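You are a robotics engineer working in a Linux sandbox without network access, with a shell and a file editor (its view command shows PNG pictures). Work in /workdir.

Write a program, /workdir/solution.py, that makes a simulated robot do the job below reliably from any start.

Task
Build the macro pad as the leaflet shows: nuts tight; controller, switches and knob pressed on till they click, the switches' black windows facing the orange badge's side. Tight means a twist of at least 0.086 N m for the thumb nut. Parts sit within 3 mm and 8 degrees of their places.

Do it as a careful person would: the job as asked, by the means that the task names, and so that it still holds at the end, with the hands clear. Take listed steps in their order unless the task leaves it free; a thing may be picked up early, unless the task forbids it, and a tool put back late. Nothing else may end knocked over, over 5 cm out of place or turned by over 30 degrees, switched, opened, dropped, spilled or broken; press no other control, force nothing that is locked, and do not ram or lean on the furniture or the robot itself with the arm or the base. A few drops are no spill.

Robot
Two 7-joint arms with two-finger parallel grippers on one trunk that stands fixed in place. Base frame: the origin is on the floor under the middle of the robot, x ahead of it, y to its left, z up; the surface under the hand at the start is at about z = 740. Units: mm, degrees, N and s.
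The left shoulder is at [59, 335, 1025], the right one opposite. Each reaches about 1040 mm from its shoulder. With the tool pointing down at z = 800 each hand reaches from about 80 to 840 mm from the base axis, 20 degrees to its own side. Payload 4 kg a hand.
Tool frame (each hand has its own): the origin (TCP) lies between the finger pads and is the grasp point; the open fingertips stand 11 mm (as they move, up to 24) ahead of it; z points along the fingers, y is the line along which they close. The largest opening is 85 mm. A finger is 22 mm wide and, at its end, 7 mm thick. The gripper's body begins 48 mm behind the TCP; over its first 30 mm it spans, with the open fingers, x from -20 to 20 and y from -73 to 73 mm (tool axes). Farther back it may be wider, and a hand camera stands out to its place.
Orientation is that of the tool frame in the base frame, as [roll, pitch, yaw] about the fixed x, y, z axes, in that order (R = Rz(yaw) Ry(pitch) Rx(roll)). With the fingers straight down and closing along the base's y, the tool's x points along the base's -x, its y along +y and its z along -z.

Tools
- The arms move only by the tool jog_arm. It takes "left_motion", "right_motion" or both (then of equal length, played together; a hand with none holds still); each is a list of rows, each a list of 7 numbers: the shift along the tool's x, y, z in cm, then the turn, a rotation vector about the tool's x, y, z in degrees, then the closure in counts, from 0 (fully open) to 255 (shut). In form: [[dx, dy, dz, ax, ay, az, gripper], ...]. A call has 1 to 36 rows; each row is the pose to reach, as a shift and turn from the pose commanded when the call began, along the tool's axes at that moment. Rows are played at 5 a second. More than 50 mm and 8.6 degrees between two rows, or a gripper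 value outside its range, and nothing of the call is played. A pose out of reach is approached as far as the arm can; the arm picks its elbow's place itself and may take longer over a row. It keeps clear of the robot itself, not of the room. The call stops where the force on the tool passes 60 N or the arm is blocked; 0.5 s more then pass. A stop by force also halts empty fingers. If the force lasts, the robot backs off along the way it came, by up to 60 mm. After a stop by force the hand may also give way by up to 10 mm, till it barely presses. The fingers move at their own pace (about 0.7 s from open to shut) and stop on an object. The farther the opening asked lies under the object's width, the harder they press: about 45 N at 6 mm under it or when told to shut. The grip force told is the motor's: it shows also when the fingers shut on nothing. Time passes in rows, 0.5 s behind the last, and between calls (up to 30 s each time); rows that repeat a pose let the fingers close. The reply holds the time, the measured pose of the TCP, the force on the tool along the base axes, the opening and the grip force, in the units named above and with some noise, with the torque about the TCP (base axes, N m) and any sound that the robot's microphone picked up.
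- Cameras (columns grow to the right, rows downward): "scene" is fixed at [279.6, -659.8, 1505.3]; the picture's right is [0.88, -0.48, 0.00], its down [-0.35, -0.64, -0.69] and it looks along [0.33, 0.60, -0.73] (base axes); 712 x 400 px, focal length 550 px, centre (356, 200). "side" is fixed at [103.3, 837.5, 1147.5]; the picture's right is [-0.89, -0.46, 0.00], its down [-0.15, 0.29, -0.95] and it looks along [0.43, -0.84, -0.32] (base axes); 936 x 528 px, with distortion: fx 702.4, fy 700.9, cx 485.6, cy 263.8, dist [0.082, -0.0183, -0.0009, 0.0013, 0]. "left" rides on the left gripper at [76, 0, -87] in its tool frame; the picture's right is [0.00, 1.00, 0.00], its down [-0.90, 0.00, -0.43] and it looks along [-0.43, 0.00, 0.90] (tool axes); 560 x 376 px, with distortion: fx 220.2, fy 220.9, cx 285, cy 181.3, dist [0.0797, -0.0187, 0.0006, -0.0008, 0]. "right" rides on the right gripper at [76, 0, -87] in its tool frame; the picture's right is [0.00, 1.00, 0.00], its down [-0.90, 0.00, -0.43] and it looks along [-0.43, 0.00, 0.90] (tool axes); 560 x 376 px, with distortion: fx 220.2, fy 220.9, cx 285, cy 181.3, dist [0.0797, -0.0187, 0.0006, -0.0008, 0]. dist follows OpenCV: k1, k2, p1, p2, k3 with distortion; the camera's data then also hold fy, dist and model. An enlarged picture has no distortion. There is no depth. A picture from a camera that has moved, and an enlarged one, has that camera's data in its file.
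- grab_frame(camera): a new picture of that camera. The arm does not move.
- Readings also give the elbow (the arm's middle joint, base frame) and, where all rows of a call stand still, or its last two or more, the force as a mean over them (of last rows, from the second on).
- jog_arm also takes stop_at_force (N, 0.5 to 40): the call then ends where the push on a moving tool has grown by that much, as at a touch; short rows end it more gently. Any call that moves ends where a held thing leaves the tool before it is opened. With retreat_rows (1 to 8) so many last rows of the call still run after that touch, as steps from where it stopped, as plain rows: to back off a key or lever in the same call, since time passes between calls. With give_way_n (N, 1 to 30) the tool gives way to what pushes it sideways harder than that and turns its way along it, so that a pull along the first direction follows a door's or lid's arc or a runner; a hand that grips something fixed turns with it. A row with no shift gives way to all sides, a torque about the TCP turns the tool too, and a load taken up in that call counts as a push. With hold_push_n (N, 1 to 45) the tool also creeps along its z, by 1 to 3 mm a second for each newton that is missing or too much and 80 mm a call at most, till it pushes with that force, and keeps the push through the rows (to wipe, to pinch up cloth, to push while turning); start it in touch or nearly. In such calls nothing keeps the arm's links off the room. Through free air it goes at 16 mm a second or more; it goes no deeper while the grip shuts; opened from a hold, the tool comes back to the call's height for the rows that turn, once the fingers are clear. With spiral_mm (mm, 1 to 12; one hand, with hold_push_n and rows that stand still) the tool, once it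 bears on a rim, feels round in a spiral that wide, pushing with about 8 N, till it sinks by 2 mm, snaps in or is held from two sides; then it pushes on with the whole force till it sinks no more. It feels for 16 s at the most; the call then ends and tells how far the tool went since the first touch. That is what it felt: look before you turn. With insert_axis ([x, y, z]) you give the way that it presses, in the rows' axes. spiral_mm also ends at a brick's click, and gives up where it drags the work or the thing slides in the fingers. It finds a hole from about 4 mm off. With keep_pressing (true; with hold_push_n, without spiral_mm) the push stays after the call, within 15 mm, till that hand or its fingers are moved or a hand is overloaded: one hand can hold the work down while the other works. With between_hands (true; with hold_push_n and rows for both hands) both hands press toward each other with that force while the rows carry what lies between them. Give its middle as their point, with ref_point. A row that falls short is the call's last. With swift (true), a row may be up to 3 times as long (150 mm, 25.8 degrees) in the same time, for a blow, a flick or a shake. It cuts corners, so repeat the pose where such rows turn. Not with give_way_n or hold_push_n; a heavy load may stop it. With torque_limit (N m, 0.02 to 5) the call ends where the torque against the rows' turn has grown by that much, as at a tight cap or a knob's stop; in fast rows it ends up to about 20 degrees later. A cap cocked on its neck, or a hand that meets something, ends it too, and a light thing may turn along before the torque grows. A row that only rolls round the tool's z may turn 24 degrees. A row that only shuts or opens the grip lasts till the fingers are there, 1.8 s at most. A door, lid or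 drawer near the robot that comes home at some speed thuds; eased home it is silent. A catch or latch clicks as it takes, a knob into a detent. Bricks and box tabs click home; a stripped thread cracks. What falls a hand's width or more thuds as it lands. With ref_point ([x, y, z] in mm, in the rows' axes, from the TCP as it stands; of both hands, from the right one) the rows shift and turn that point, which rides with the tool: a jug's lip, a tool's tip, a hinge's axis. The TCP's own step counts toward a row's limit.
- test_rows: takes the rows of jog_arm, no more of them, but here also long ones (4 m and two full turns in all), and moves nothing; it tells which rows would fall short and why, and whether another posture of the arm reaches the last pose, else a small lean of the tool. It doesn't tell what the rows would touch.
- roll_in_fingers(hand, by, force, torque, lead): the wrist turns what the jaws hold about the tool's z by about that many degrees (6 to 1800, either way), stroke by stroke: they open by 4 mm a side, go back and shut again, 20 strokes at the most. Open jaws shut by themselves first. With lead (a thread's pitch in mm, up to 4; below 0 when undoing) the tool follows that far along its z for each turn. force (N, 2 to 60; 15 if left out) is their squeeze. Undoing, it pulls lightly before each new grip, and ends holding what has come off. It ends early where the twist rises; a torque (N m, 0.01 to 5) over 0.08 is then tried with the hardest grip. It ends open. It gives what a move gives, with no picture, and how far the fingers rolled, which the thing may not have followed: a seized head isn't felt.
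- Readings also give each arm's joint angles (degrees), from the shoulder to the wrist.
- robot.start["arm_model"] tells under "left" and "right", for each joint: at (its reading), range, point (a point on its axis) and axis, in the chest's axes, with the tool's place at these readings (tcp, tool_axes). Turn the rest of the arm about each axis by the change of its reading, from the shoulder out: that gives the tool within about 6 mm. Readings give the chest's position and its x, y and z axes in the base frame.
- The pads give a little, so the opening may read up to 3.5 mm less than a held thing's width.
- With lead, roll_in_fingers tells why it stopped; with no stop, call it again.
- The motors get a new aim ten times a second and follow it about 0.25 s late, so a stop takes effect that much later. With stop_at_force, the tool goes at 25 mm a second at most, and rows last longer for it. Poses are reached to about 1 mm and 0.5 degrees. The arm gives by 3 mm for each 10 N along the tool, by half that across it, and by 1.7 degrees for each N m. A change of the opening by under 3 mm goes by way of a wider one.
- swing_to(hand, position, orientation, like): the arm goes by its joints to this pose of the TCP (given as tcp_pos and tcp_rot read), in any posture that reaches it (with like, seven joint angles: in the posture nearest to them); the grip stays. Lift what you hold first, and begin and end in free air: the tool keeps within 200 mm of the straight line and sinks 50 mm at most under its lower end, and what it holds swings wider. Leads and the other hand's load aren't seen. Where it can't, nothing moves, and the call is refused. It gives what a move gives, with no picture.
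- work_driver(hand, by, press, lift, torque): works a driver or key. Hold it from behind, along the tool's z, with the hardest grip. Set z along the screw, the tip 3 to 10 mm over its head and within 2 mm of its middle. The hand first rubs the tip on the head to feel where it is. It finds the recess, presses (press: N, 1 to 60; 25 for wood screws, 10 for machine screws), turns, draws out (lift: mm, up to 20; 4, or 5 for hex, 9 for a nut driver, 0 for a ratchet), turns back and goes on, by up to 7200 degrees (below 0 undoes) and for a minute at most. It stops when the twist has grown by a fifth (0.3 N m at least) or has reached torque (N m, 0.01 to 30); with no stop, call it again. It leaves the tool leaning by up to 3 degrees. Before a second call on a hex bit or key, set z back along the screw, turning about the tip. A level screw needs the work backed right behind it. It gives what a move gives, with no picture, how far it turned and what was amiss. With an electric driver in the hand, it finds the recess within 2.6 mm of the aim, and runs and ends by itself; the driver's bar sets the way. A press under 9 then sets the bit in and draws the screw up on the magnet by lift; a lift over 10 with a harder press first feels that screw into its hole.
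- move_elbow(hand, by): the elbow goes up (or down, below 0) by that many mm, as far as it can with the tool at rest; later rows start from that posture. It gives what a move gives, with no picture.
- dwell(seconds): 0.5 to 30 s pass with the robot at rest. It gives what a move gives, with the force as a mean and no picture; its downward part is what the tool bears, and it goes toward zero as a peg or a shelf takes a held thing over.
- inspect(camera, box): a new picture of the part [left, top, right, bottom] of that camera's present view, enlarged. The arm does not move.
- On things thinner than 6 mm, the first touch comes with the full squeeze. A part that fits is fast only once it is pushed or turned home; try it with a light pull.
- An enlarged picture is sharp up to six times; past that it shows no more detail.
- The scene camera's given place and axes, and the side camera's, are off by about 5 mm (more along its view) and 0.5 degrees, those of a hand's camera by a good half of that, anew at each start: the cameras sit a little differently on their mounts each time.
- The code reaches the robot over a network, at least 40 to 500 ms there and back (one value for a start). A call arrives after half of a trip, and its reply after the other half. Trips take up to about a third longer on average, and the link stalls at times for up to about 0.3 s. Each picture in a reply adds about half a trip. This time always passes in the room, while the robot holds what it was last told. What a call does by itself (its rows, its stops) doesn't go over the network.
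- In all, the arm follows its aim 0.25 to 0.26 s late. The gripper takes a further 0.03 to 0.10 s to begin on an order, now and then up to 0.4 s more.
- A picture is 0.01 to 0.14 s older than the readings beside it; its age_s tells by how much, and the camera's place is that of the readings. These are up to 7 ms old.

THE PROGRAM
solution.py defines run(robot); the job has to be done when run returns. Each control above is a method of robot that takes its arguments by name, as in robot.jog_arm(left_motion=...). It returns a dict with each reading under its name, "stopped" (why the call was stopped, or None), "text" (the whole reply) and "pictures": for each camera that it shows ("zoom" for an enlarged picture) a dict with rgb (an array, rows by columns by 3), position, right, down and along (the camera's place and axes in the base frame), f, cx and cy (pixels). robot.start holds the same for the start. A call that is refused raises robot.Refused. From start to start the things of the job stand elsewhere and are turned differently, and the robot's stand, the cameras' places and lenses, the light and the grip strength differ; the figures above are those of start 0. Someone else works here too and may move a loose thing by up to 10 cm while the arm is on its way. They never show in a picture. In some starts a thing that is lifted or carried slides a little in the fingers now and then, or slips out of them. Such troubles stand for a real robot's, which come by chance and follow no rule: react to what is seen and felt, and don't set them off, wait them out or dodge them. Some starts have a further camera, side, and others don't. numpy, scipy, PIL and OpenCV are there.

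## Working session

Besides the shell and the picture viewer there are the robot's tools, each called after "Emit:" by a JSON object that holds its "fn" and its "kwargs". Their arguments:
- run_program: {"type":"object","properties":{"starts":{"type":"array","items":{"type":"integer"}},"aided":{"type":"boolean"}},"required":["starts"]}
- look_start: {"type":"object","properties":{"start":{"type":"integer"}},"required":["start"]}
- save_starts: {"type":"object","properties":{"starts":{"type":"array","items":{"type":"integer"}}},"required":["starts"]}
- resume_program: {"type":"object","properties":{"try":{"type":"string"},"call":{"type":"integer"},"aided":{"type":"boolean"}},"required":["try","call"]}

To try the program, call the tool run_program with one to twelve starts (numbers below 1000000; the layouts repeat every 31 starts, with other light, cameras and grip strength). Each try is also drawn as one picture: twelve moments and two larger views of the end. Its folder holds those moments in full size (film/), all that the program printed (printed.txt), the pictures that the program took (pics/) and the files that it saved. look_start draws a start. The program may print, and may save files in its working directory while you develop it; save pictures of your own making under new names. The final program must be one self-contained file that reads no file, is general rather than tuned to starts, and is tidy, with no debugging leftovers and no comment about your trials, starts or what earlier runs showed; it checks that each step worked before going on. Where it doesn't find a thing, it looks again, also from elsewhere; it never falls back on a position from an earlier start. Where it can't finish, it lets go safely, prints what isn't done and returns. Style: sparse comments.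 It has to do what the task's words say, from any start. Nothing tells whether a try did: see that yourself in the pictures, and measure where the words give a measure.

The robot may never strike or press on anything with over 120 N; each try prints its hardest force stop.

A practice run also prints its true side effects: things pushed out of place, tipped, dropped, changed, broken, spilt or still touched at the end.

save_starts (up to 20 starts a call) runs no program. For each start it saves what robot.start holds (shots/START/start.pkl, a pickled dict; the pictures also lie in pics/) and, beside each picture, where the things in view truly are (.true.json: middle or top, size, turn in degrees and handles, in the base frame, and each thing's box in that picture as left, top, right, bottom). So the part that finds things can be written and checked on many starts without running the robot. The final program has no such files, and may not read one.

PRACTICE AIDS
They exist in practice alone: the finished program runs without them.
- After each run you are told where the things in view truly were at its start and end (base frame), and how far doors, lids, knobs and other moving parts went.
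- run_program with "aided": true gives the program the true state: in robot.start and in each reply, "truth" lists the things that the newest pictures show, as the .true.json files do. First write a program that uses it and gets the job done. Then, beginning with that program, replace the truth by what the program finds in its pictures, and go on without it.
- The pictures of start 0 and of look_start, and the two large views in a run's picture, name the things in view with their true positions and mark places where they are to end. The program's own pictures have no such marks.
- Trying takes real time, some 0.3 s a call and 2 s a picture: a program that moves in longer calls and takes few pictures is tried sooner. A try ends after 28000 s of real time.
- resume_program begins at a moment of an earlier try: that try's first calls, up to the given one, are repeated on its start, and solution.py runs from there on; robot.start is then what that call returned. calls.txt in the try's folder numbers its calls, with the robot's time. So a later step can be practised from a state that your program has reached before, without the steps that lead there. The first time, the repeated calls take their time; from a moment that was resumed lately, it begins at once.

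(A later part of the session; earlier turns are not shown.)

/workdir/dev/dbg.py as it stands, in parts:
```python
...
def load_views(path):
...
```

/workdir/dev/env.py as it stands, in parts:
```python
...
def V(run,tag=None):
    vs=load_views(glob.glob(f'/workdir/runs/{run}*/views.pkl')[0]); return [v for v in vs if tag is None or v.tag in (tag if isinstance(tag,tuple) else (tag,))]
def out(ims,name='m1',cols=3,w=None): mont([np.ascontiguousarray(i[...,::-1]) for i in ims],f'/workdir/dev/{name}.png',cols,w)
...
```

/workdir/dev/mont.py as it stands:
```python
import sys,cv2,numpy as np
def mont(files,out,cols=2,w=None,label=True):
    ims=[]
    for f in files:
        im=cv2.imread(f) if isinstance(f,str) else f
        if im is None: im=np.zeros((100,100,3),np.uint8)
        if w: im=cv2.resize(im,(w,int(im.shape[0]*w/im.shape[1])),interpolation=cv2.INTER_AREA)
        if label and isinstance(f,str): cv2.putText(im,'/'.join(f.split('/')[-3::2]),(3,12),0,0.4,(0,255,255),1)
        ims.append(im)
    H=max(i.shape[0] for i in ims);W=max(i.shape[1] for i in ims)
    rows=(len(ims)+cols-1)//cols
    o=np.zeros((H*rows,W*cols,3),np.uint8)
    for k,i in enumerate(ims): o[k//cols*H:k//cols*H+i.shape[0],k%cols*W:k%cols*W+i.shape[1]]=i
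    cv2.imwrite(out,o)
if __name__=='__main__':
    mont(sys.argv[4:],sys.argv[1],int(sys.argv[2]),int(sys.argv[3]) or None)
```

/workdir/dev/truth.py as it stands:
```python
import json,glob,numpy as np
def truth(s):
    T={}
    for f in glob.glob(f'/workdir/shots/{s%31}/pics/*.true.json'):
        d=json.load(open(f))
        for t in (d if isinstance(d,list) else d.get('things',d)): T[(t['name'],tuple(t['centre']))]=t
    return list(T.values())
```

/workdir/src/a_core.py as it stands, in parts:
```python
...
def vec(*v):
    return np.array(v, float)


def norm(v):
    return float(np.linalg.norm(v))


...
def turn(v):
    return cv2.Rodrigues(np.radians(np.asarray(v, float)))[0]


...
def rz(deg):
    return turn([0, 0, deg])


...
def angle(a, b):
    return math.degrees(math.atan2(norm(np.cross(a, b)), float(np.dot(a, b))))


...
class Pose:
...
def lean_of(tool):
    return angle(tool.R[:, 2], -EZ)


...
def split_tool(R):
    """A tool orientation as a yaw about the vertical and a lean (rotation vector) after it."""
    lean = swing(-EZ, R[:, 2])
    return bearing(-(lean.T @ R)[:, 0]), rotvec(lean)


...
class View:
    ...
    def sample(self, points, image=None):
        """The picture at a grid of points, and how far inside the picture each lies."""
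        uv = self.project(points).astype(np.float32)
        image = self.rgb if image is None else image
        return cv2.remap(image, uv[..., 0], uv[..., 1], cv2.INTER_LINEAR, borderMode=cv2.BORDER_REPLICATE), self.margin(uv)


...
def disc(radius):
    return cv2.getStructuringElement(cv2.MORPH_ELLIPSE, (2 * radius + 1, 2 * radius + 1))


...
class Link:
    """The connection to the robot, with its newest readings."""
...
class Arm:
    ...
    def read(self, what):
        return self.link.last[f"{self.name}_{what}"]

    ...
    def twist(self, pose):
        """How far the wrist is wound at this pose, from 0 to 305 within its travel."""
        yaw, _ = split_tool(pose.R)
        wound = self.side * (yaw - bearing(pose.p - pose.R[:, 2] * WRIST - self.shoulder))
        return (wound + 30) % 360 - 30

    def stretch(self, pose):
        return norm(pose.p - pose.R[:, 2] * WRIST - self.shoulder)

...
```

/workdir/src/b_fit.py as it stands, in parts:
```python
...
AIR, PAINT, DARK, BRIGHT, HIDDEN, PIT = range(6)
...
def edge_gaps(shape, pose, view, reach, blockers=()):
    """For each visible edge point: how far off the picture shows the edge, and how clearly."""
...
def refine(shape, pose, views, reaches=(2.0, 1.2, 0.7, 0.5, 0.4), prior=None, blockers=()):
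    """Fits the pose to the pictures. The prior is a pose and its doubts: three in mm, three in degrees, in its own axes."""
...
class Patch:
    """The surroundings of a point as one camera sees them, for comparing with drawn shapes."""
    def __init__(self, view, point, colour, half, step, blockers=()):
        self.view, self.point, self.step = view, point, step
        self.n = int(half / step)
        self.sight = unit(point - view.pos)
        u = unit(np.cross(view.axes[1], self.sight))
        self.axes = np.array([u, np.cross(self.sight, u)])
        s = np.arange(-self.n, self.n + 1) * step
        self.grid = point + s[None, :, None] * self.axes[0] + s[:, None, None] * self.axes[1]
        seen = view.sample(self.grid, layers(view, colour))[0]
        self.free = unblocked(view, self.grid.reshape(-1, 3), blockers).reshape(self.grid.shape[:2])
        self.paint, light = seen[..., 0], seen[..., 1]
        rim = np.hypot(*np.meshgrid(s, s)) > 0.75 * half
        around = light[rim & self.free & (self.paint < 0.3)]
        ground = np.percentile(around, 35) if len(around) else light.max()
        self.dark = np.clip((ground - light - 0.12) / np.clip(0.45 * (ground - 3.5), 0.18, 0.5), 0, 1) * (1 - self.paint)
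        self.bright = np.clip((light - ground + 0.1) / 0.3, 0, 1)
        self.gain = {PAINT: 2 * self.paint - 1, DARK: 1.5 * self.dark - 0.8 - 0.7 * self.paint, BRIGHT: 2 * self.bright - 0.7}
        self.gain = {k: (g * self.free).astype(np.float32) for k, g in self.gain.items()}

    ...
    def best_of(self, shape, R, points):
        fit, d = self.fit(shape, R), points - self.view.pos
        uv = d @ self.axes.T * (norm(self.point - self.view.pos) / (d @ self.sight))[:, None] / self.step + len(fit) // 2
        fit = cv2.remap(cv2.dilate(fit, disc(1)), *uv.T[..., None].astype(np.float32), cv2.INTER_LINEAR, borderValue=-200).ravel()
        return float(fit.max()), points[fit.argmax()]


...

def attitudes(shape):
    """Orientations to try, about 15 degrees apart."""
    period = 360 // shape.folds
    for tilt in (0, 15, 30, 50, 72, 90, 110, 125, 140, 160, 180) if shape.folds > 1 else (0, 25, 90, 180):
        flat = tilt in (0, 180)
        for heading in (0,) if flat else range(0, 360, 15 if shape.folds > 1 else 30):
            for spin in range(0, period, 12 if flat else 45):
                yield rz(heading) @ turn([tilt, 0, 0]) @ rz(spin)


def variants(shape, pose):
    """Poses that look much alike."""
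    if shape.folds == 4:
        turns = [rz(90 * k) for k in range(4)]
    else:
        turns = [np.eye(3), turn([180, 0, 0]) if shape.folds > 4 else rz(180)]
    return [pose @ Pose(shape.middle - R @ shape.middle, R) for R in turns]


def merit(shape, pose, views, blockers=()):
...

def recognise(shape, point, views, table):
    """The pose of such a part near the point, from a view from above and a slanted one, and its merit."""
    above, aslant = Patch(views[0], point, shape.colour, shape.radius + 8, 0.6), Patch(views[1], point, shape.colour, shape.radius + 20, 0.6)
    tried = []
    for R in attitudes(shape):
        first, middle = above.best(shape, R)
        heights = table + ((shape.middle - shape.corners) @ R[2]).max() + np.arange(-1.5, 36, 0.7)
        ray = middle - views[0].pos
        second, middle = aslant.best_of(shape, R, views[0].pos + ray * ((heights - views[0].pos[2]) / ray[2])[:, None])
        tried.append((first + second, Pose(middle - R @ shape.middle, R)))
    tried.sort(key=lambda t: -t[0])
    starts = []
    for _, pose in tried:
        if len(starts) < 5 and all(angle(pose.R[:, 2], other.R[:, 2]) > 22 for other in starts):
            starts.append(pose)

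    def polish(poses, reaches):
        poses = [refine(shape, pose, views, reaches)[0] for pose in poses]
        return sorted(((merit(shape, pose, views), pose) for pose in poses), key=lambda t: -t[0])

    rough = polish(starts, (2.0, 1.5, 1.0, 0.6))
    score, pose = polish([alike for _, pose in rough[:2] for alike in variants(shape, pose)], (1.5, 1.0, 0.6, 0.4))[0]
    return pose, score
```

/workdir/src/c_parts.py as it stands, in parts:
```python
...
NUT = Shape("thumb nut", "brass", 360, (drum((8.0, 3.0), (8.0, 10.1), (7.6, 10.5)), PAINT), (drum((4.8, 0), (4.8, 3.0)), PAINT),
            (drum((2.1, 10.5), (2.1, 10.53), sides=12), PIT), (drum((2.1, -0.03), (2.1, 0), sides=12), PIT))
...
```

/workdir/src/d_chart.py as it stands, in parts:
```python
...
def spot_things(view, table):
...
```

```bash
cd /workdir; grep -v chart runs/020_start44/printed.txt | cut -c1-220 | head -12; cd dev; cat > t.py <<'EOF'
from env import *
st=pickle.load(open('/workdir/shots/0/start.pkl','rb'))
print(st['arm_model']['right'])
class Rb: start=st
a=Arm(Link(Rb),'right')
for v in V('020_start44')[24:]: print(v.hand,v.tool.p,round(split_tool(v.tool.R)[0]),round(lean_of(v.tool)),round(a.twist(v.tool)))
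EOF
python3 t.py
```

```text
[19 25s] [428. 100. 740.] 91.92558
[35 59s] table 739.7 mount [-0.01  0.16  5.71 -0.19 -0.11  0.11]
[35 59s] [ 458.  -140.   739.7] 60.350388
[46 85s]    SHORT right hand out of reach, approached as far as the arm can: row 8 (row 8: joint 7 at its end (1 is at the shoulder); short by 6.0 mm and 8.0 degrees)
[46 85s] the right hand did not get there: out of reach
[47 96s]    SHORT right hand out of reach, approached as far as the arm can: row 2 (row 2: joint 6, 7 at its end (1 is at the shoulder); short by 17.0 mm and 5.0 degrees)
the right hand did not get there: out of reach
[52 106s]    SHORT right hand out of reach, approached as far as the arm can: row 9 (row 9: joint 7 at its end (1 is at the shoulder); short by 44.0 mm and 3.0 degrees)
the right hand did not get there: out of reach
[57 116s]    SHORT right hand out of reach, approached as far as the arm can: row 4 (row 4: joint 7 at its end (1 is at the shoulder); short by 4.0 mm and 1.0 degrees)
the right hand did not get there: out of reach
[58 117s]    SHORT right hand out of reach, approached as far as the arm can: row 1 (row 1: joint 7 at its end (1 is at the shoulder); short by 14.0 mm and 7.0 degrees)
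{'at': [-25.77, 32.1, -59.95, 90.46, 28.57, 74.16, 141.63], 'range': [[-175.0, 175.0], [-126.0, 126.0], [-175.0, 175.0], [2.0, 145.0], [-175.0, 175.0], [-117.0, 117.0], [-175.0, 175.0]], 'point': [[60.0, -330.0, -128.4], [57.7, -334.8, 0.0], [155.6, -389.2, 178.2], [253.4, -432.9, 359.4], [407.9, -303.6, 305.4], [487.7, -240.2, 276.5], [487.6, -240.1, 109.0]], 'axis': [[0.0, 0.0, 1.0], [0.4348, 0.9005, 0.0], [-0.4786, 0.2311, -0.8471], [-0.4426, 0.7697, 0.46], [-0.7545, -0.5969, 0.2729], [-0.6205, 0.7842, 0.0], [-0.0001, -0.0001, 1.0]], 'slides': [False, False, False, False, False, False, False], 'tcp': [487.6, -240.1, -33.0], 'tool_axes': [[-1.0, 0.0004, -0.0001], [0.0004, 1.0, 0.0001], [0.0001, 0.0001, -1.0]]}
right [ 576.1 -365.5  819.8] -13 0 10
right [ 570.1 -278.9  819.9] -32 0 39
right [ 483.6 -232.4  820.7] -13 0 26
right [ 567.1 -257.9  819.7] -38 0 47
right [ 482.7 -202.4  819.5] -18 0 36
```

```bash
cd /workdir; python3 - <<'EOF'
import pickle
for s in range(16):
    st=pickle.load(open(f'/workdir/shots/{s}/start.pkl','rb'))
    print(s,st['chest position'],st['chest axes'][0],st['left_joint angles'],st['right_joint angles'],st['right_tcp_pos'])
EOF
sed -n '30,50p' runs/020_start44/calls.txt | tr '\n' ';'
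```

```text
0 [0.0, 0.2, 1024.6] [1.0, -0.0002, 0.0] [-7.3, 31.6, -41.0, 84.6, 21.2, 71.8, 143.8] [-25.8, 32.1, -59.9, 90.5, 28.6, 74.2, 141.6] [487.4, -240.2, 991.8]
1 [-0.0, 0.0, 1024.7] [1.0, -0.0002, 0.0] [-33.5, 36.4, -66.5, 86.3, 33.7, 79.3, 144.8] [-1.6, 19.5, -40.1, 81.6, 12.5, 83.4, 141.7] [437.5, -141.9, 1078.8]
2 [0.0, 0.0, 1024.9] [1.0, 0.0, 0.0] [-45.4, 30.3, -77.5, 91.7, 29.9, 82.1, 145.3] [-15.3, 31.8, -49.7, 87.1, 24.9, 72.6, 142.4] [502.5, -206.3, 984.0]
3 [0.0, -0.0, 1024.8] [1.0, -0.0002, 0.0] [-36.2, 25.9, -66.7, 84.5, 23.8, 85.0, 149.6] [-8.5, 18.1, -44.8, 85.8, 12.8, 81.3, 143.2] [429.4, -164.5, 1070.5]
4 [-0.0, 0.0, 1024.7] [1.0, -0.0002, 0.0] [-2.9, 28.4, -34.7, 78.9, 16.1, 77.7, 148.0] [-34.3, 36.0, -77.4, 86.2, 35.1, 85.7, 136.8] [479.3, -256.4, 1039.8]
5 [0.1, 0.0, 1024.8] [1.0, -0.0002, 0.0] [-24.8, 32.4, -44.2, 81.1, 22.7, 75.6, 159.4] [-9.9, 19.5, -49.0, 83.3, 14.7, 83.8, 140.9] [431.5, -158.7, 1080.9]
6 [-0.1, 0.0, 1024.8] [1.0, -0.0002, 0.0] [-28.8, 36.2, -72.3, 85.1, 34.5, 83.7, 136.0] [-2.7, 19.3, -41.1, 81.5, 12.6, 83.8, 141.8] [436.3, -145.1, 1081.6]
7 [0.1, -0.2, 1024.8] [1.0, -0.0002, 0.0] [-8.3, 35.5, -49.3, 80.9, 27.0, 75.8, 137.8] [-16.4, 30.6, -50.4, 85.8, 24.0, 74.8, 143.6] [500.9, -211.2, 1000.4]
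8 [-0.0, -0.3, 1024.7] [1.0, 0.0, 0.0] [-28.4, 35.1, -50.6, 82.9, 27.4, 74.8, 155.8] [-10.8, 32.4, -49.1, 80.5, 24.5, 78.0, 141.1] [512.4, -180.9, 1010.5]
9 [0.1, 0.1, 1024.9] [1.0, -0.0002, 0.0] [-15.9, 38.5, -61.9, 82.0, 33.9, 79.6, 133.2] [-33.5, 30.9, -73.0, 80.7, 29.5, 89.4, 142.7] [477.5, -259.8, 1079.1]
10 [0.2, 0.0, 1024.8] [1.0, 0.0, 0.0] [-13.0, 32.2, -47.6, 86.6, 24.4, 72.0, 142.2] [-33.5, 43.6, -68.4, 81.9, 40.4, 81.5, 144.9] [545.1, -312.1, 981.6]
11 [0.0, 0.1, 1024.6] [1.0, -0.0002, 0.0] [-12.7, 28.1, -46.5, 79.1, 20.2, 81.3, 146.6] [-36.7, 36.2, -79.4, 87.3, 35.6, 85.9, 136.8] [474.3, -265.5, 1040.2]
12 [0.1, 0.1, 1024.8] [1.0, -0.0002, 0.0] [-20.1, 38.2, -56.1, 80.5, 31.7, 77.9, 143.2] [-8.4, 30.4, -46.4, 75.0, 21.7, 83.4, 143.6] [513.6, -177.2, 1046.9]
13 [0.1, -0.0, 1024.8] [1.0, -0.0002, 0.0] [5.1, 28.6, -26.6, 73.6, 12.6, 80.6, 149.1] [119.3, -38.8, 77.4, 94.1, 37.8, 94.5, 138.2] [426.0, -338.0, 1076.2]
14 [0.1, 0.1, 1024.8] [1.0, -0.0002, 0.0] [-6.9, 24.1, -32.4, 83.0, 13.0, 76.6, 153.8] [-30.0, 33.2, -69.5, 85.5, 31.1, 82.7, 139.7] [485.3, -244.7, 1034.4]
15 [0.1, 0.1, 1024.8] [1.0, -0.0002, 0.0] [-3.4, 30.8, -40.9, 74.2, 19.8, 82.1, 143.9] [-34.4, 30.5, -73.4, 80.7, 29.1, 89.7, 143.3] [475.3, -264.1, 1082.7]
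30 52.2 s jog_arm;31 52.6 s inspect;32 56.6 s jog_arm;33 57.0 s inspect;34 59.2 s jog_arm;35 59.6 s inspect;36 67.8 s jog_arm;37 70.8 s jog_arm;38 72.9 s jog_arm;39 74.2 s jog_arm;40 75.8 s jog_arm;41 76.2 s inspect;42 78.4 s jog_arm;43 78.8 s inspect;44 81.1 s jog_arm;45 81.5 s inspect;46 85.3 s jog_arm;47 96.2 s jog_arm;48 99.8 s jog_arm;49 100.2 s inspect;50 103.0 s jog_arm;
```

View /workdir/runs/020_start44/film.png

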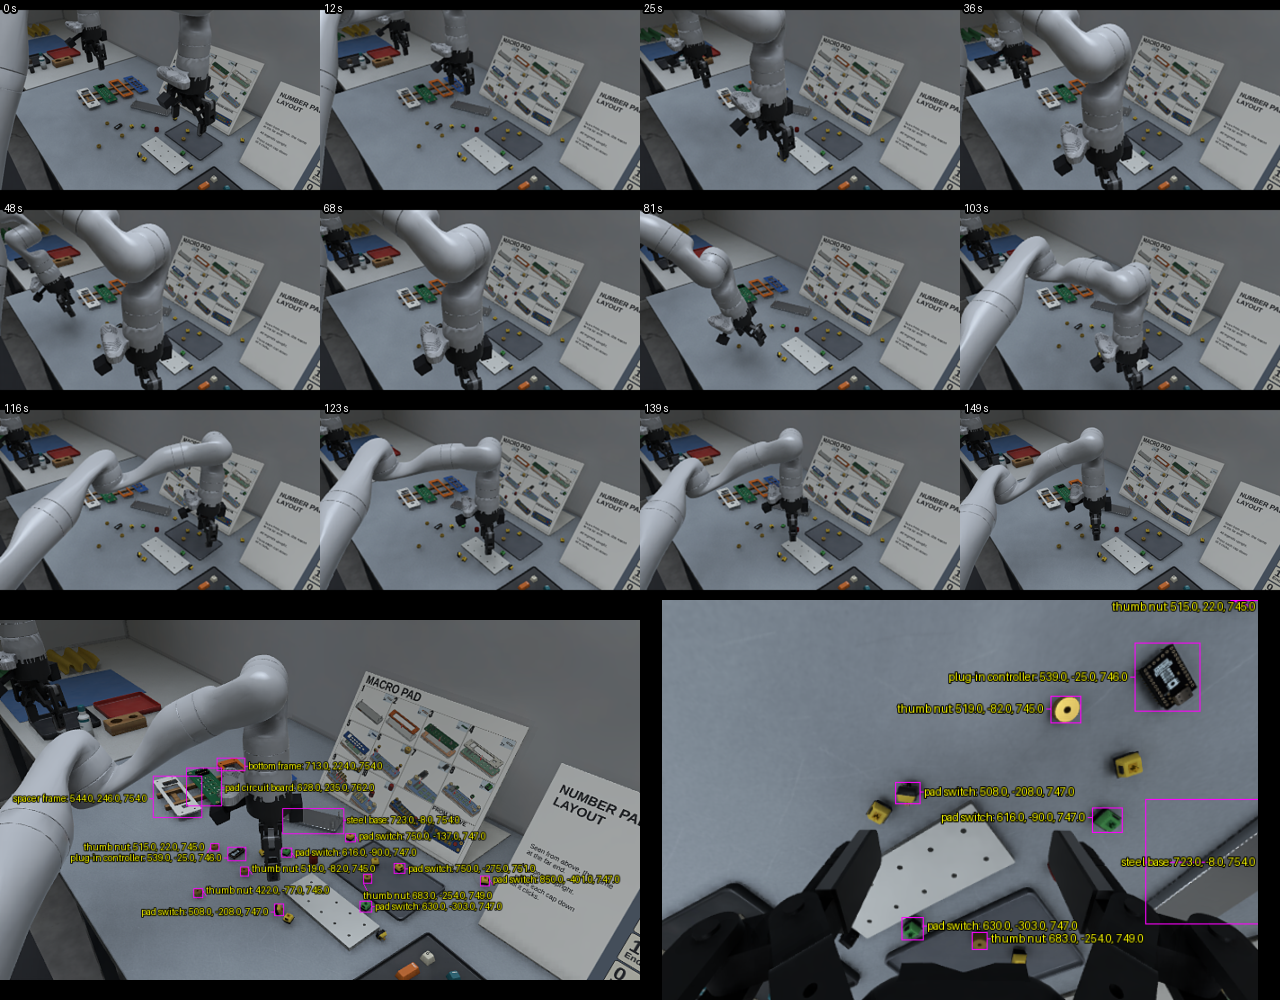

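```bash
cd /workdir/dev; cat > t.py <<'EOF'
from env import *
st=pickle.load(open('/workdir/shots/0/start.pkl','rb'))
class Rb: start=st
a=Arm(Link(Rb),'right')
vs=V('020_start39')
for v in vs[-16:-4]: print(v.n,v.hand,v.tool.p,round(split_tool(v.tool.R)[0]),round(lean_of(v.tool)),round(a.twist(v.tool)),round(a.stretch(v.tool)))
EOF
python3 t.py; sed -n '102,111p' ../runs/020_start39/calls.txt | tr '\n' ';'
```

```text
44 right [554.6 -44.6 819.3] 162 0 228 583
45 right [647.2 -83.7 820. ] 142 0 241 648
46 right [448.1   2.5 819.3] 122 0 279 525
47 right [494.  -85.6 819.9] 102 0 288 513
48 right [675.2   5.8 819.7] 142 0 247 711
49 right [708.3 -42.9 820.6] -178 0 202 719
50 right [526.5 -50.6 821.2] -158 0 189 558
51 right [622.6 -20.6 820. ] -178 0 207 654
52 left [730.3 109.  819.7] 60 0 -27 813
53 left [672.4  26.1 819.9] 40 0 -10 720
54 left [671.8 132.2 820.5] 40 0 -3 778
55 left [591.4  73.4 821.7] 20 0 17 680
102 196.3 s inspect;103 199.8 s jog_arm;104 200.2 s inspect;105 202.9 s jog_arm;106 203.4 s inspect;107 206.3 s jog_arm;108 211.5 s jog_arm;109 215.6 s jog_arm;110 216.1 s inspect;111 218.8 s jog_arm;
```

```bash
cd /workdir/dev; cat >> env.py <<'EOF'
def pairs(run):
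    d=glob.glob(f'/workdir/runs/{run}*')[0]; vs=load_views(d+'/views.pkl'); out=[]
    with open(d+'/pairs.pkl','rb') as f:
        while True:
            try: a,b,p,o=pickle.load(f)
            except EOFError: return out
            out.append((vs[a],vs[b],p,o))
def crop(v,p,half=22,n=110):
    pt=Patch(v,p,None,half,2*half/n); return v.sample(pt.grid)[0][:n,:n].copy()
def crop_fit(v,shape,pose,half=20,n=120):
    p=pose(shape.middle); pt=Patch(v,p,None,half,2*half/n); im=v.sample(pt.grid)[0][:n,:n].copy()
    im=(255*(im/255.)**.7).astype(np.uint8)
    at,ac,gap,cl=edge_gaps(shape,pose,v,.5); d=at-v.pos
    uv=d@pt.axes.T*(norm(p-v.pos)/(d@pt.sight))[:,None]/pt.step+pt.n
    for (x,y),c,g in zip(np.round(uv).astype(int),cl,gap):
        if 0<=x<n and 0<=y<n: im[y,x]=(255,0,255) if c>.5 and abs(g)<.3 else (0,255,255)
    return im
EOF
cat > t.py <<'EOF'
from env import *
from truth import truth
from multiprocessing import Pool
cv2.setNumThreads(1)
def work(a):
    run,k=a
    A,B,p,o=P[run][k]
    t=time.time()
    ss=[s for s in spot_things(A,740) if norm(s.point-p)<25]
    if not ss: return [crop(A,p,20,120),crop(B,p,20,120)],f'{run} {k} none'
    s=min(ss,key=lambda s:norm(s.point-p))
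    res=[]
    for sh,od in s.odds.items():
        if od>0.05:
            pose,m=recognise(sh,s.point,[A,B],740); res.append((m,sh,pose))
    if not res: return [crop(A,p,20,120),crop(B,p,20,120)],f'{run} {k} no odds'
    res.sort(key=lambda r:-r[0]); m,sh,pose=res[0]
    ims=[crop_fit(v,sh,pose) for v in (A,B)]
    cv2.putText(ims[0],f'{k} {sh.name[:3]} {m:.2f}',(1,10),0,.4,(255,0,0),1); cv2.putText(ims[1],f't{pose.tilt:.0f} z{pose(sh.corners)[:,2].min()-740:.1f}',(1,10),0,.4,(255,0,0),1)
    if len(res)>1: cv2.putText(ims[0],f'{res[1][1].name[:3]} {res[1][0]:.2f}',(1,116),0,.4,(255,0,0),1)
    T=[t for t in truth(int(run[-2:])) if norm(vec(*t['centre'])-pose(sh.middle))<8]
    return ims,f"{run[-2:]} {k} {sh.name[:3]} {m:.2f} {pose(sh.middle).round(1)} t{pose.tilt:.0f} y{pose.yaw:.0f} {[(t['centre'],t['tilt'],t['yaw']) for t in T]} {time.time()-t:.1f}s"
P={r:pairs(r) for r in sys.argv[1:]}
with Pool(2) as pool: R=pool.map(work,[(r,k) for r in P for k in range(len(P[r]))])
for _,l in R:
    if '[(' in l or '[]' not in l: print(l)
out([i for ims,_ in R for i in ims],cols=16)
EOF
time python3 t.py 020_start36 020_start39 020_start40
```

```text
020_start36 1 none
020_start36 2 none
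36 3 gre 0.84 [ 561.  -329.9  752.2] t138 y121 [([561.0, -329.0, 753.0], 139, -61.0)] 9.3s
36 4 gre 0.88 [ 694.4 -320.1  748.6] t0 y22 [([694.0, -320.0, 747.0], 0, 22.0)] 7.4s
36 7 thu 0.98 [ 809.3 -127.4  741.6] t176 y-159 [([809.0, -128.0, 745.0], 0, -29.0)] 5.8s
36 9 thu 0.73 [ 416.5 -117.1  747. ] t121 y-100 [([416.0, -117.0, 745.0], 0, -105.0)] 5.5s
36 11 yel 0.96 [426.8 -58.9 749.1] t2 y-113 [([427.0, -59.0, 747.0], 0, -113.0)] 5.5s
36 12 yel 0.91 [633.6 -43.4 748.7] t7 y-17 [([634.0, -44.0, 747.0], 0, -17.0)] 9.0s
36 13 yel 0.98 [734.7 -12.5 748.9] t2 y-129 [([735.0, -13.0, 747.0], 0, -129.0)] 5.7s
36 15 yel 0.97 [755.8  41.7 747.9] t2 y-44 [([756.0, 42.0, 747.0], 0, -44.0)] 5.1s
36 16 thu 0.73 [721.2  84.9 745.8] t57 y132 [([722.0, 85.0, 745.0], 0, -90.0)] 6.1s
36 17 thu 0.72 [675.3 108.5 744.5] t55 y100 [([677.0, 108.0, 745.0], 0, -49.0)] 5.0s
36 18 con 0.93 [572.1 128.6 745.4] t0 y62 [([572.0, 128.0, 746.0], 0, 62.0)] 4.9s
020_start39 2 none
39 3 gre 0.91 [ 487.4 -290.   747.1] t107 y142 [([489.0, -291.0, 748.0], 110, -36.0)] 6.8s
39 5 thu 0.86 [ 409.2 -246.   745.3] t4 y-1 [([409.0, -246.0, 745.0], 0, 133.0)] 6.3s
39 7 yel 0.87 [ 674.6 -216.2  751. ] t118 y175 [([673.0, -216.0, 752.0], 119, 88.0)] 7.2s
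39 8 yel 0.92 [ 678.9 -185.7  753.5] t1 y-11 [([679.0, -185.0, 751.0], 0, -12.0)] 5.3s
39 10 gre 0.90 [626.4 -71.  756.4] t29 y-87 [([626.0, -71.0, 755.0], 30, -87.0)] 6.9s
39 11 yel 0.96 [491.7 -62.1 749.5] t1 y107 [([492.0, -62.0, 747.0], 0, 107.0)] 9.6s
39 12 con 0.92 [739.5 -42.4 746.7] t3 y-153 [([739.0, -42.0, 746.0], 0, -154.0)] 4.2s
39 14 thu 0.73 [689.3  43.4 747.1] t121 y64 [([690.0, 43.0, 745.0], 0, -4.0)] 6.0s
39 15 thu 0.72 [612.4  82.5 748. ] t120 y45 [([613.0, 82.0, 745.0], 0, -173.0)] 5.5s
39 16 yel 0.90 [598.8 117.7 749.9] t6 y-35 [([599.0, 118.0, 747.0], 0, -35.0)] 9.3s
020_start40 1 none
40 3 yel 0.86 [ 545.  -372.9  745.8] t119 y52 [([544.0, -372.0, 748.0], 119, 54.0)] 7.2s
40 5 gre 0.82 [ 807.2 -346.3  745.9] t111 y-69 [([806.0, -347.0, 748.0], 111, -69.0)] 9.8s
40 6 thu 0.80 [ 790.2 -303.1  747.6] t136 y-12 [([790.0, -304.0, 747.0], 39, -11.0)] 4.9s
40 7 thu 0.88 [ 752.2 -299.   749.3] t3 y-2 [([752.0, -299.0, 749.0], 0, 104.0)] 5.7s
40 8 thu 0.88 [ 680.1 -273.   748.9] t2 y5 [([680.0, -273.0, 749.0], 0, -114.0)] 5.0s
40 9 yel 0.94 [ 495.3 -220.   748.9] t3 y18 [([496.0, -220.0, 747.0], 0, 18.0)] 8.9s
40 11 gre 0.91 [ 470.7 -155.7  748.5] t1 y7 [([471.0, -155.0, 747.0], 0, 7.0)] 6.6s
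40 13 yel 0.93 [670.2 -75.4 749.1] t0 y11 [([670.0, -76.0, 747.0], 0, 11.0)] 8.7s
40 14 con 0.95 [668.5 -31.4 746. ] t1 y99 [([669.0, -31.0, 746.0], 0, 99.0)] 4.0s
40 15 yel 0.96 [466.1  74.8 749. ] t0 y-80 [([466.0, 75.0, 747.0], 0, -80.0)] 4.9s
40 16 thu 0.72 [683.5 134.7 747.3] t121 y-166 [([683.0, 136.0, 745.0], 0, 130.0)] 5.1s
real	2m44.918s
user	5m19.748s
sys	0m3.451s
```

View /workdir/dev/m1.png

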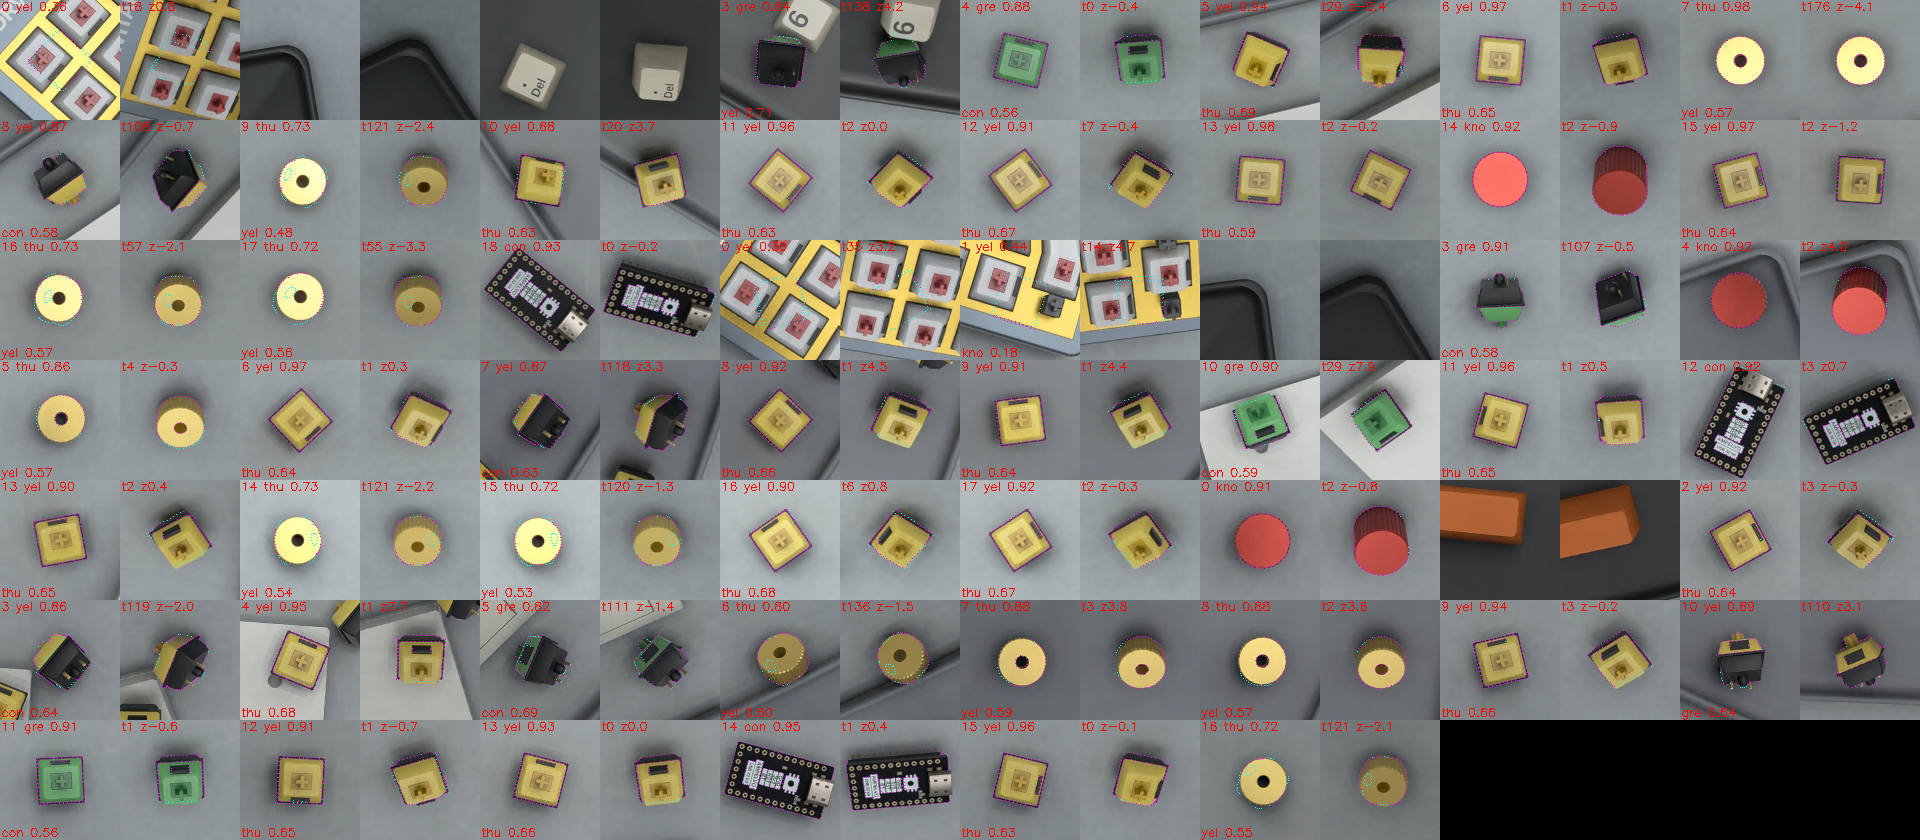

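```bash
cd /workdir; python3 - <<'EOF'
p='src/b_fit.py'; s=open(p).read()
s=s.replace('''        self.gain = {PAINT: 2 * self.paint - 1, DARK: 1.5 * self.dark - 0.8 - 0.7 * self.paint, BRIGHT: 2 * self.bright - 0.7}
''','''        pit = np.clip((cv2.morphologyEx(light, cv2.MORPH_CLOSE, disc(int(3.6 / step))) - light - 0.1) / 0.25, 0, 1)
        self.gain = {PAINT: 2 * self.paint - 1, DARK: 1.5 * self.dark - 0.8 - 0.7 * self.paint, BRIGHT: 2 * self.bright - 0.7, PIT: 7 * pit - 2}
''')
a=s.index('def attitudes(shape):'); b=s.index('def variants(')
s=s[:a]+'''def attitudes(shape, upright):
    """Orientations to try, about 15 degrees apart."""
    tilts = (15, 30, 50, 72, 90, 110, 125, 140, 160, 180) if shape.folds > 1 else (25, 90, 180)
    for tilt in (0,) if upright else tilts:
        flat = tilt in (0, 180)
        for heading in (0,) if flat else range(0, 360, 15 if shape.folds > 1 else 30):
            for spin in range(0, 360 // shape.folds, 12 if flat else 45):
                yield rz(heading) @ turn([tilt, 0, 0]) @ rz(spin)


'''+s[b:]
a=s.index('def recognise(')
s=s[:a]+'''def recognise(shape, point, views, table, upright):
    """The pose of such a part near the point, from a view from above and a slanted one, and its merit."""
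    above, aslant = (Patch(view, point, shape.colour, shape.radius + more, 0.6) for view, more in zip(views, (8, 20)))
    tried = []
    for R in attitudes(shape, upright):
        first, middle = above.best(shape, R)
        heights = table + ((shape.middle - shape.corners) @ R[2]).max() + np.arange(-1.5, 36, 0.7)
        ray = middle - views[0].pos
        second, middle = aslant.best_of(shape, R, views[0].pos + ray * ((heights - views[0].pos[2]) / ray[2])[:, None])
        tried.append((first + second, Pose(middle - R @ shape.middle, R)))
    starts = []
    for _, pose in sorted(tried, key=lambda t: -t[0]):
        if len(starts) < 5 and all(angle(pose.R[:, 2], other.R[:, 2]) > 22 for other in starts):
            starts.append(pose)

    def polish(poses, reaches):
        poses = [refine(shape, pose, views, reaches, (pose, (9, 9, 9, 0.5, 0.5, 30)) if upright else None)[0] for pose in poses]
        sunk = [max(table - 1.5 - pose(shape.corners)[:, 2].min(), 0) for pose in poses]
        return sorted(((merit(shape, pose, views) - 0.03 * depth, pose) for pose, depth in zip(poses, sunk)), key=lambda t: -t[0])

    rough = polish(starts, (2.0, 1.5, 1.0, 0.6))
    score, pose = polish([alike for _, pose in rough[:2] for alike in variants(shape, pose) if not upright or alike.tilt < 90], (1.5, 1.0, 0.6, 0.4))[0]
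    return pose, score


def identify(shapes, point, views, table):
    """Ranks the shapes by how well each explains the thing at the point: (merit, shape, pose)."""
    best = {}
    for upright in (True, False):
        for shape in shapes:
            pose, score = recognise(shape, point, views, table, upright)
            score += 0.02 * upright
            if shape not in best or score > best[shape][0]:
                best[shape] = score, shape, pose
            if score > (0.89 if upright else 0.8):
                return sorted(best.values(), key=lambda t: -t[0])
    return sorted(best.values(), key=lambda t: -t[0])
'''
open(p,'w').write(s)
p='dev/t.py'; s=open(p).read()
a=s.index('    res=[]'); b=s.index('    if not res')
s=s[:a]+'''    res=identify([sh for sh,od in sorted(s.odds.items(),key=lambda x:-x[1]) if od>0.05],s.point,[A,B],740)
'''+s[b:]
s=s.replace("    if '[(' in l or '[]' not in l: print(l)","    if 'none' not in l: print(l.split(' [(')[0].replace(' []','') if ' t0 ' in l or ' t1 ' in l else l)")
open(p,'w').write(s)
EOF
cd dev; time python3 t.py 020_start36 020_start39 020_start40 | awk '{print $1,$2,$3,$4,$(NF-2),$(NF-1),$NF}' | paste - - -
```

```text
36 0 yel 0.36 y180 [] 4.9s	36 3 gre 0.84 139, -61.0)] 5.8s	36 4 gre 0.90 748.6] t0 y22
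36 5 yel 0.94 y-36 [] 4.4s	36 6 yel 0.99 t0 y-149 1.1s	36 7 thu 0.90 0, -29.0)] 4.0s
36 8 yel 0.87 y-1 [] 5.5s	36 9 thu 0.85 0, -105.0)] 3.4s	36 10 yel 0.88 y-43 [] 5.5s
36 11 yel 0.98 ] t0 y-113	36 12 yel 0.91 749.3] t0 y-17	36 13 yel 0.99 748.7] t0 y-129
36 14 kno 0.92 t0 y3 0.8s	36 15 yel 0.98 747.9] t0 y-44	36 16 thu 0.87 0, -90.0)] 3.4s
36 17 thu 0.85 744.5] t0 y7	36 18 con 0.95 745.4] t0 y62	39 0 yel 0.32 t0 y0 4.8s
39 1 yel 0.44 y89 [] 6.0s	39 3 gre 0.91 110, -36.0)] 5.7s	39 4 kno 0.94 t0 y1 0.9s
39 5 thu 0.87 745.1] t0 y-3	39 6 yel 0.99 t0 y-105 1.3s	39 7 yel 0.87 119, 88.0)] 4.9s
39 8 yel 0.94 753.5] t0 y-11	39 9 yel 0.93 t0 y60 1.2s	39 10 gre 0.90 30, -87.0)] 4.9s
39 11 yel 0.99 749.5] t0 y107	39 12 con 0.94 746.5] t0 y-153	39 13 yel 0.92 t0 y123 1.3s
39 14 thu 0.88 744.8] t0 y-2	39 15 thu 0.85 745.5] t0 y8	39 16 yel 0.93 749.4] t0 y-35
39 17 yel 0.95 t0 y-147 1.2s	40 0 kno 0.92 t0 y6 0.8s	40 2 yel 0.94 t0 y-17 1.3s
40 3 yel 0.84 119, 54.0)] 4.7s	40 4 yel 0.96 t0 y-18 1.3s	40 5 gre 0.82 111, -69.0)] 6.4s
40 6 thu 0.92 39, -11.0)] 3.3s	40 7 thu 0.89 749.1] t0 y-0	40 8 thu 0.90 749.1] t0 y5
40 9 yel 0.95 ] t0 y18	40 10 yel 0.89 y-150 [] 5.9s	40 11 gre 0.94 748.5] t0 y7
40 12 yel 0.95 t0 y-138 1.1s	40 13 yel 0.95 749.1] t0 y11	40 14 con 0.97 745.9] t0 y99
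40 15 yel 0.98 ] t0 y-80	40 16 thu 0.85 745.4] t0 y-5	
real	1m13.582s
user	2m15.688s
sys	0m2.352s
```

View /workdir/dev/m1.png

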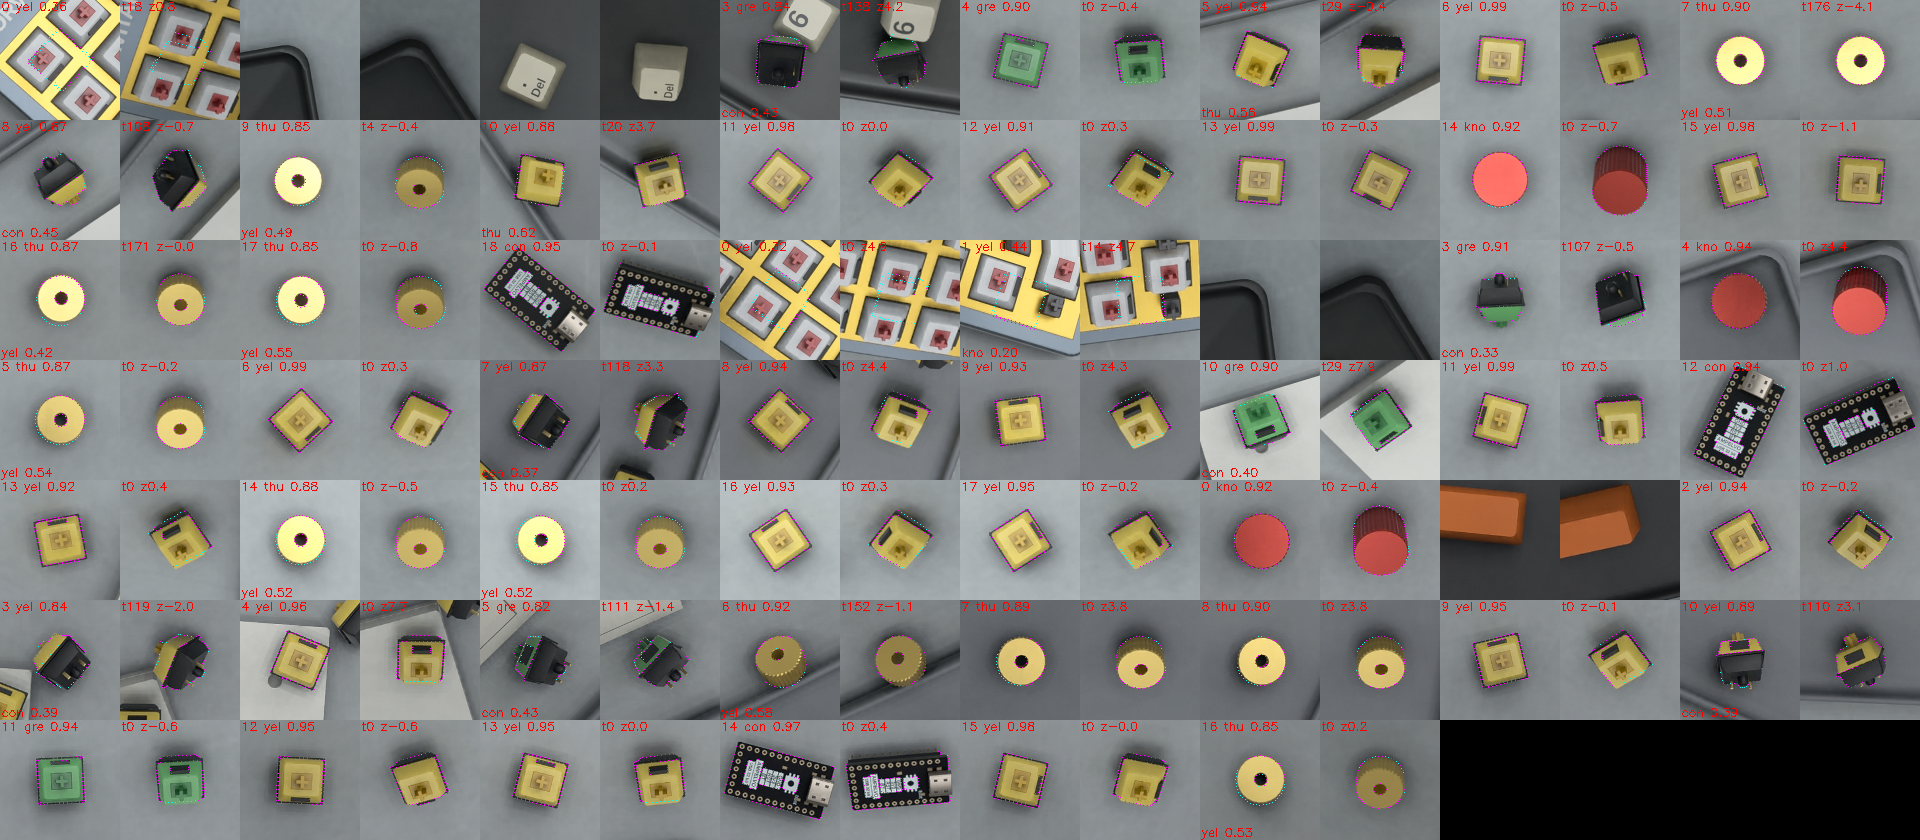

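```bash
cd /workdir/dev; cat > t2.py <<'EOF'
from env import *
ims=[]
for run,k in (('020_start36',16),('020_start39',15),('020_start40',6),('020_start40',7)):
    A,B,p,o=pairs(run)[k]
    s=min(spot_things(A,740),key=lambda s:norm(s.point-p))
    pose,m=recognise(NUT,s.point,[A,B],740,k!=6)
    if k==6: pose=refine(NUT,variants(NUT,pose)[1],[A,B])[0]
    print(pose,m,[merit(NUT,refine(NUT,q,[A,B])[0],[A,B]) for q in variants(NUT,pose)])
    for v in (A,B): ims+=[crop(v,pose(NUT.middle),14,300),crop_fit(v,NUT,pose,14,300)]
out(ims,cols=4)
EOF
python3 t2.py
```

```text
<[721.92  85.11 739.64] tilt 0.0 yaw -2.8> 0.8207941129665735 [np.float64(0.8284862235111792), np.float64(0.8741573358241819)]
<[613.41  81.89 740.25] tilt 0.0 yaw 8.1> 0.8321174067024721 [np.float64(0.8050661899306617), np.float64(0.8148633118526465)]
<[ 786.1  -303.95  741.49] tilt 38.4 yaw 65.3> 0.9225555341413818 [np.float64(0.9018968604999882), np.float64(0.9094981364044972)]
<[ 751.93 -299.04  743.85] tilt 0.0 yaw -0.3> 0.8746368031784126 [np.float64(0.8782363348894975), np.float64(0.8391534685827781)]
```

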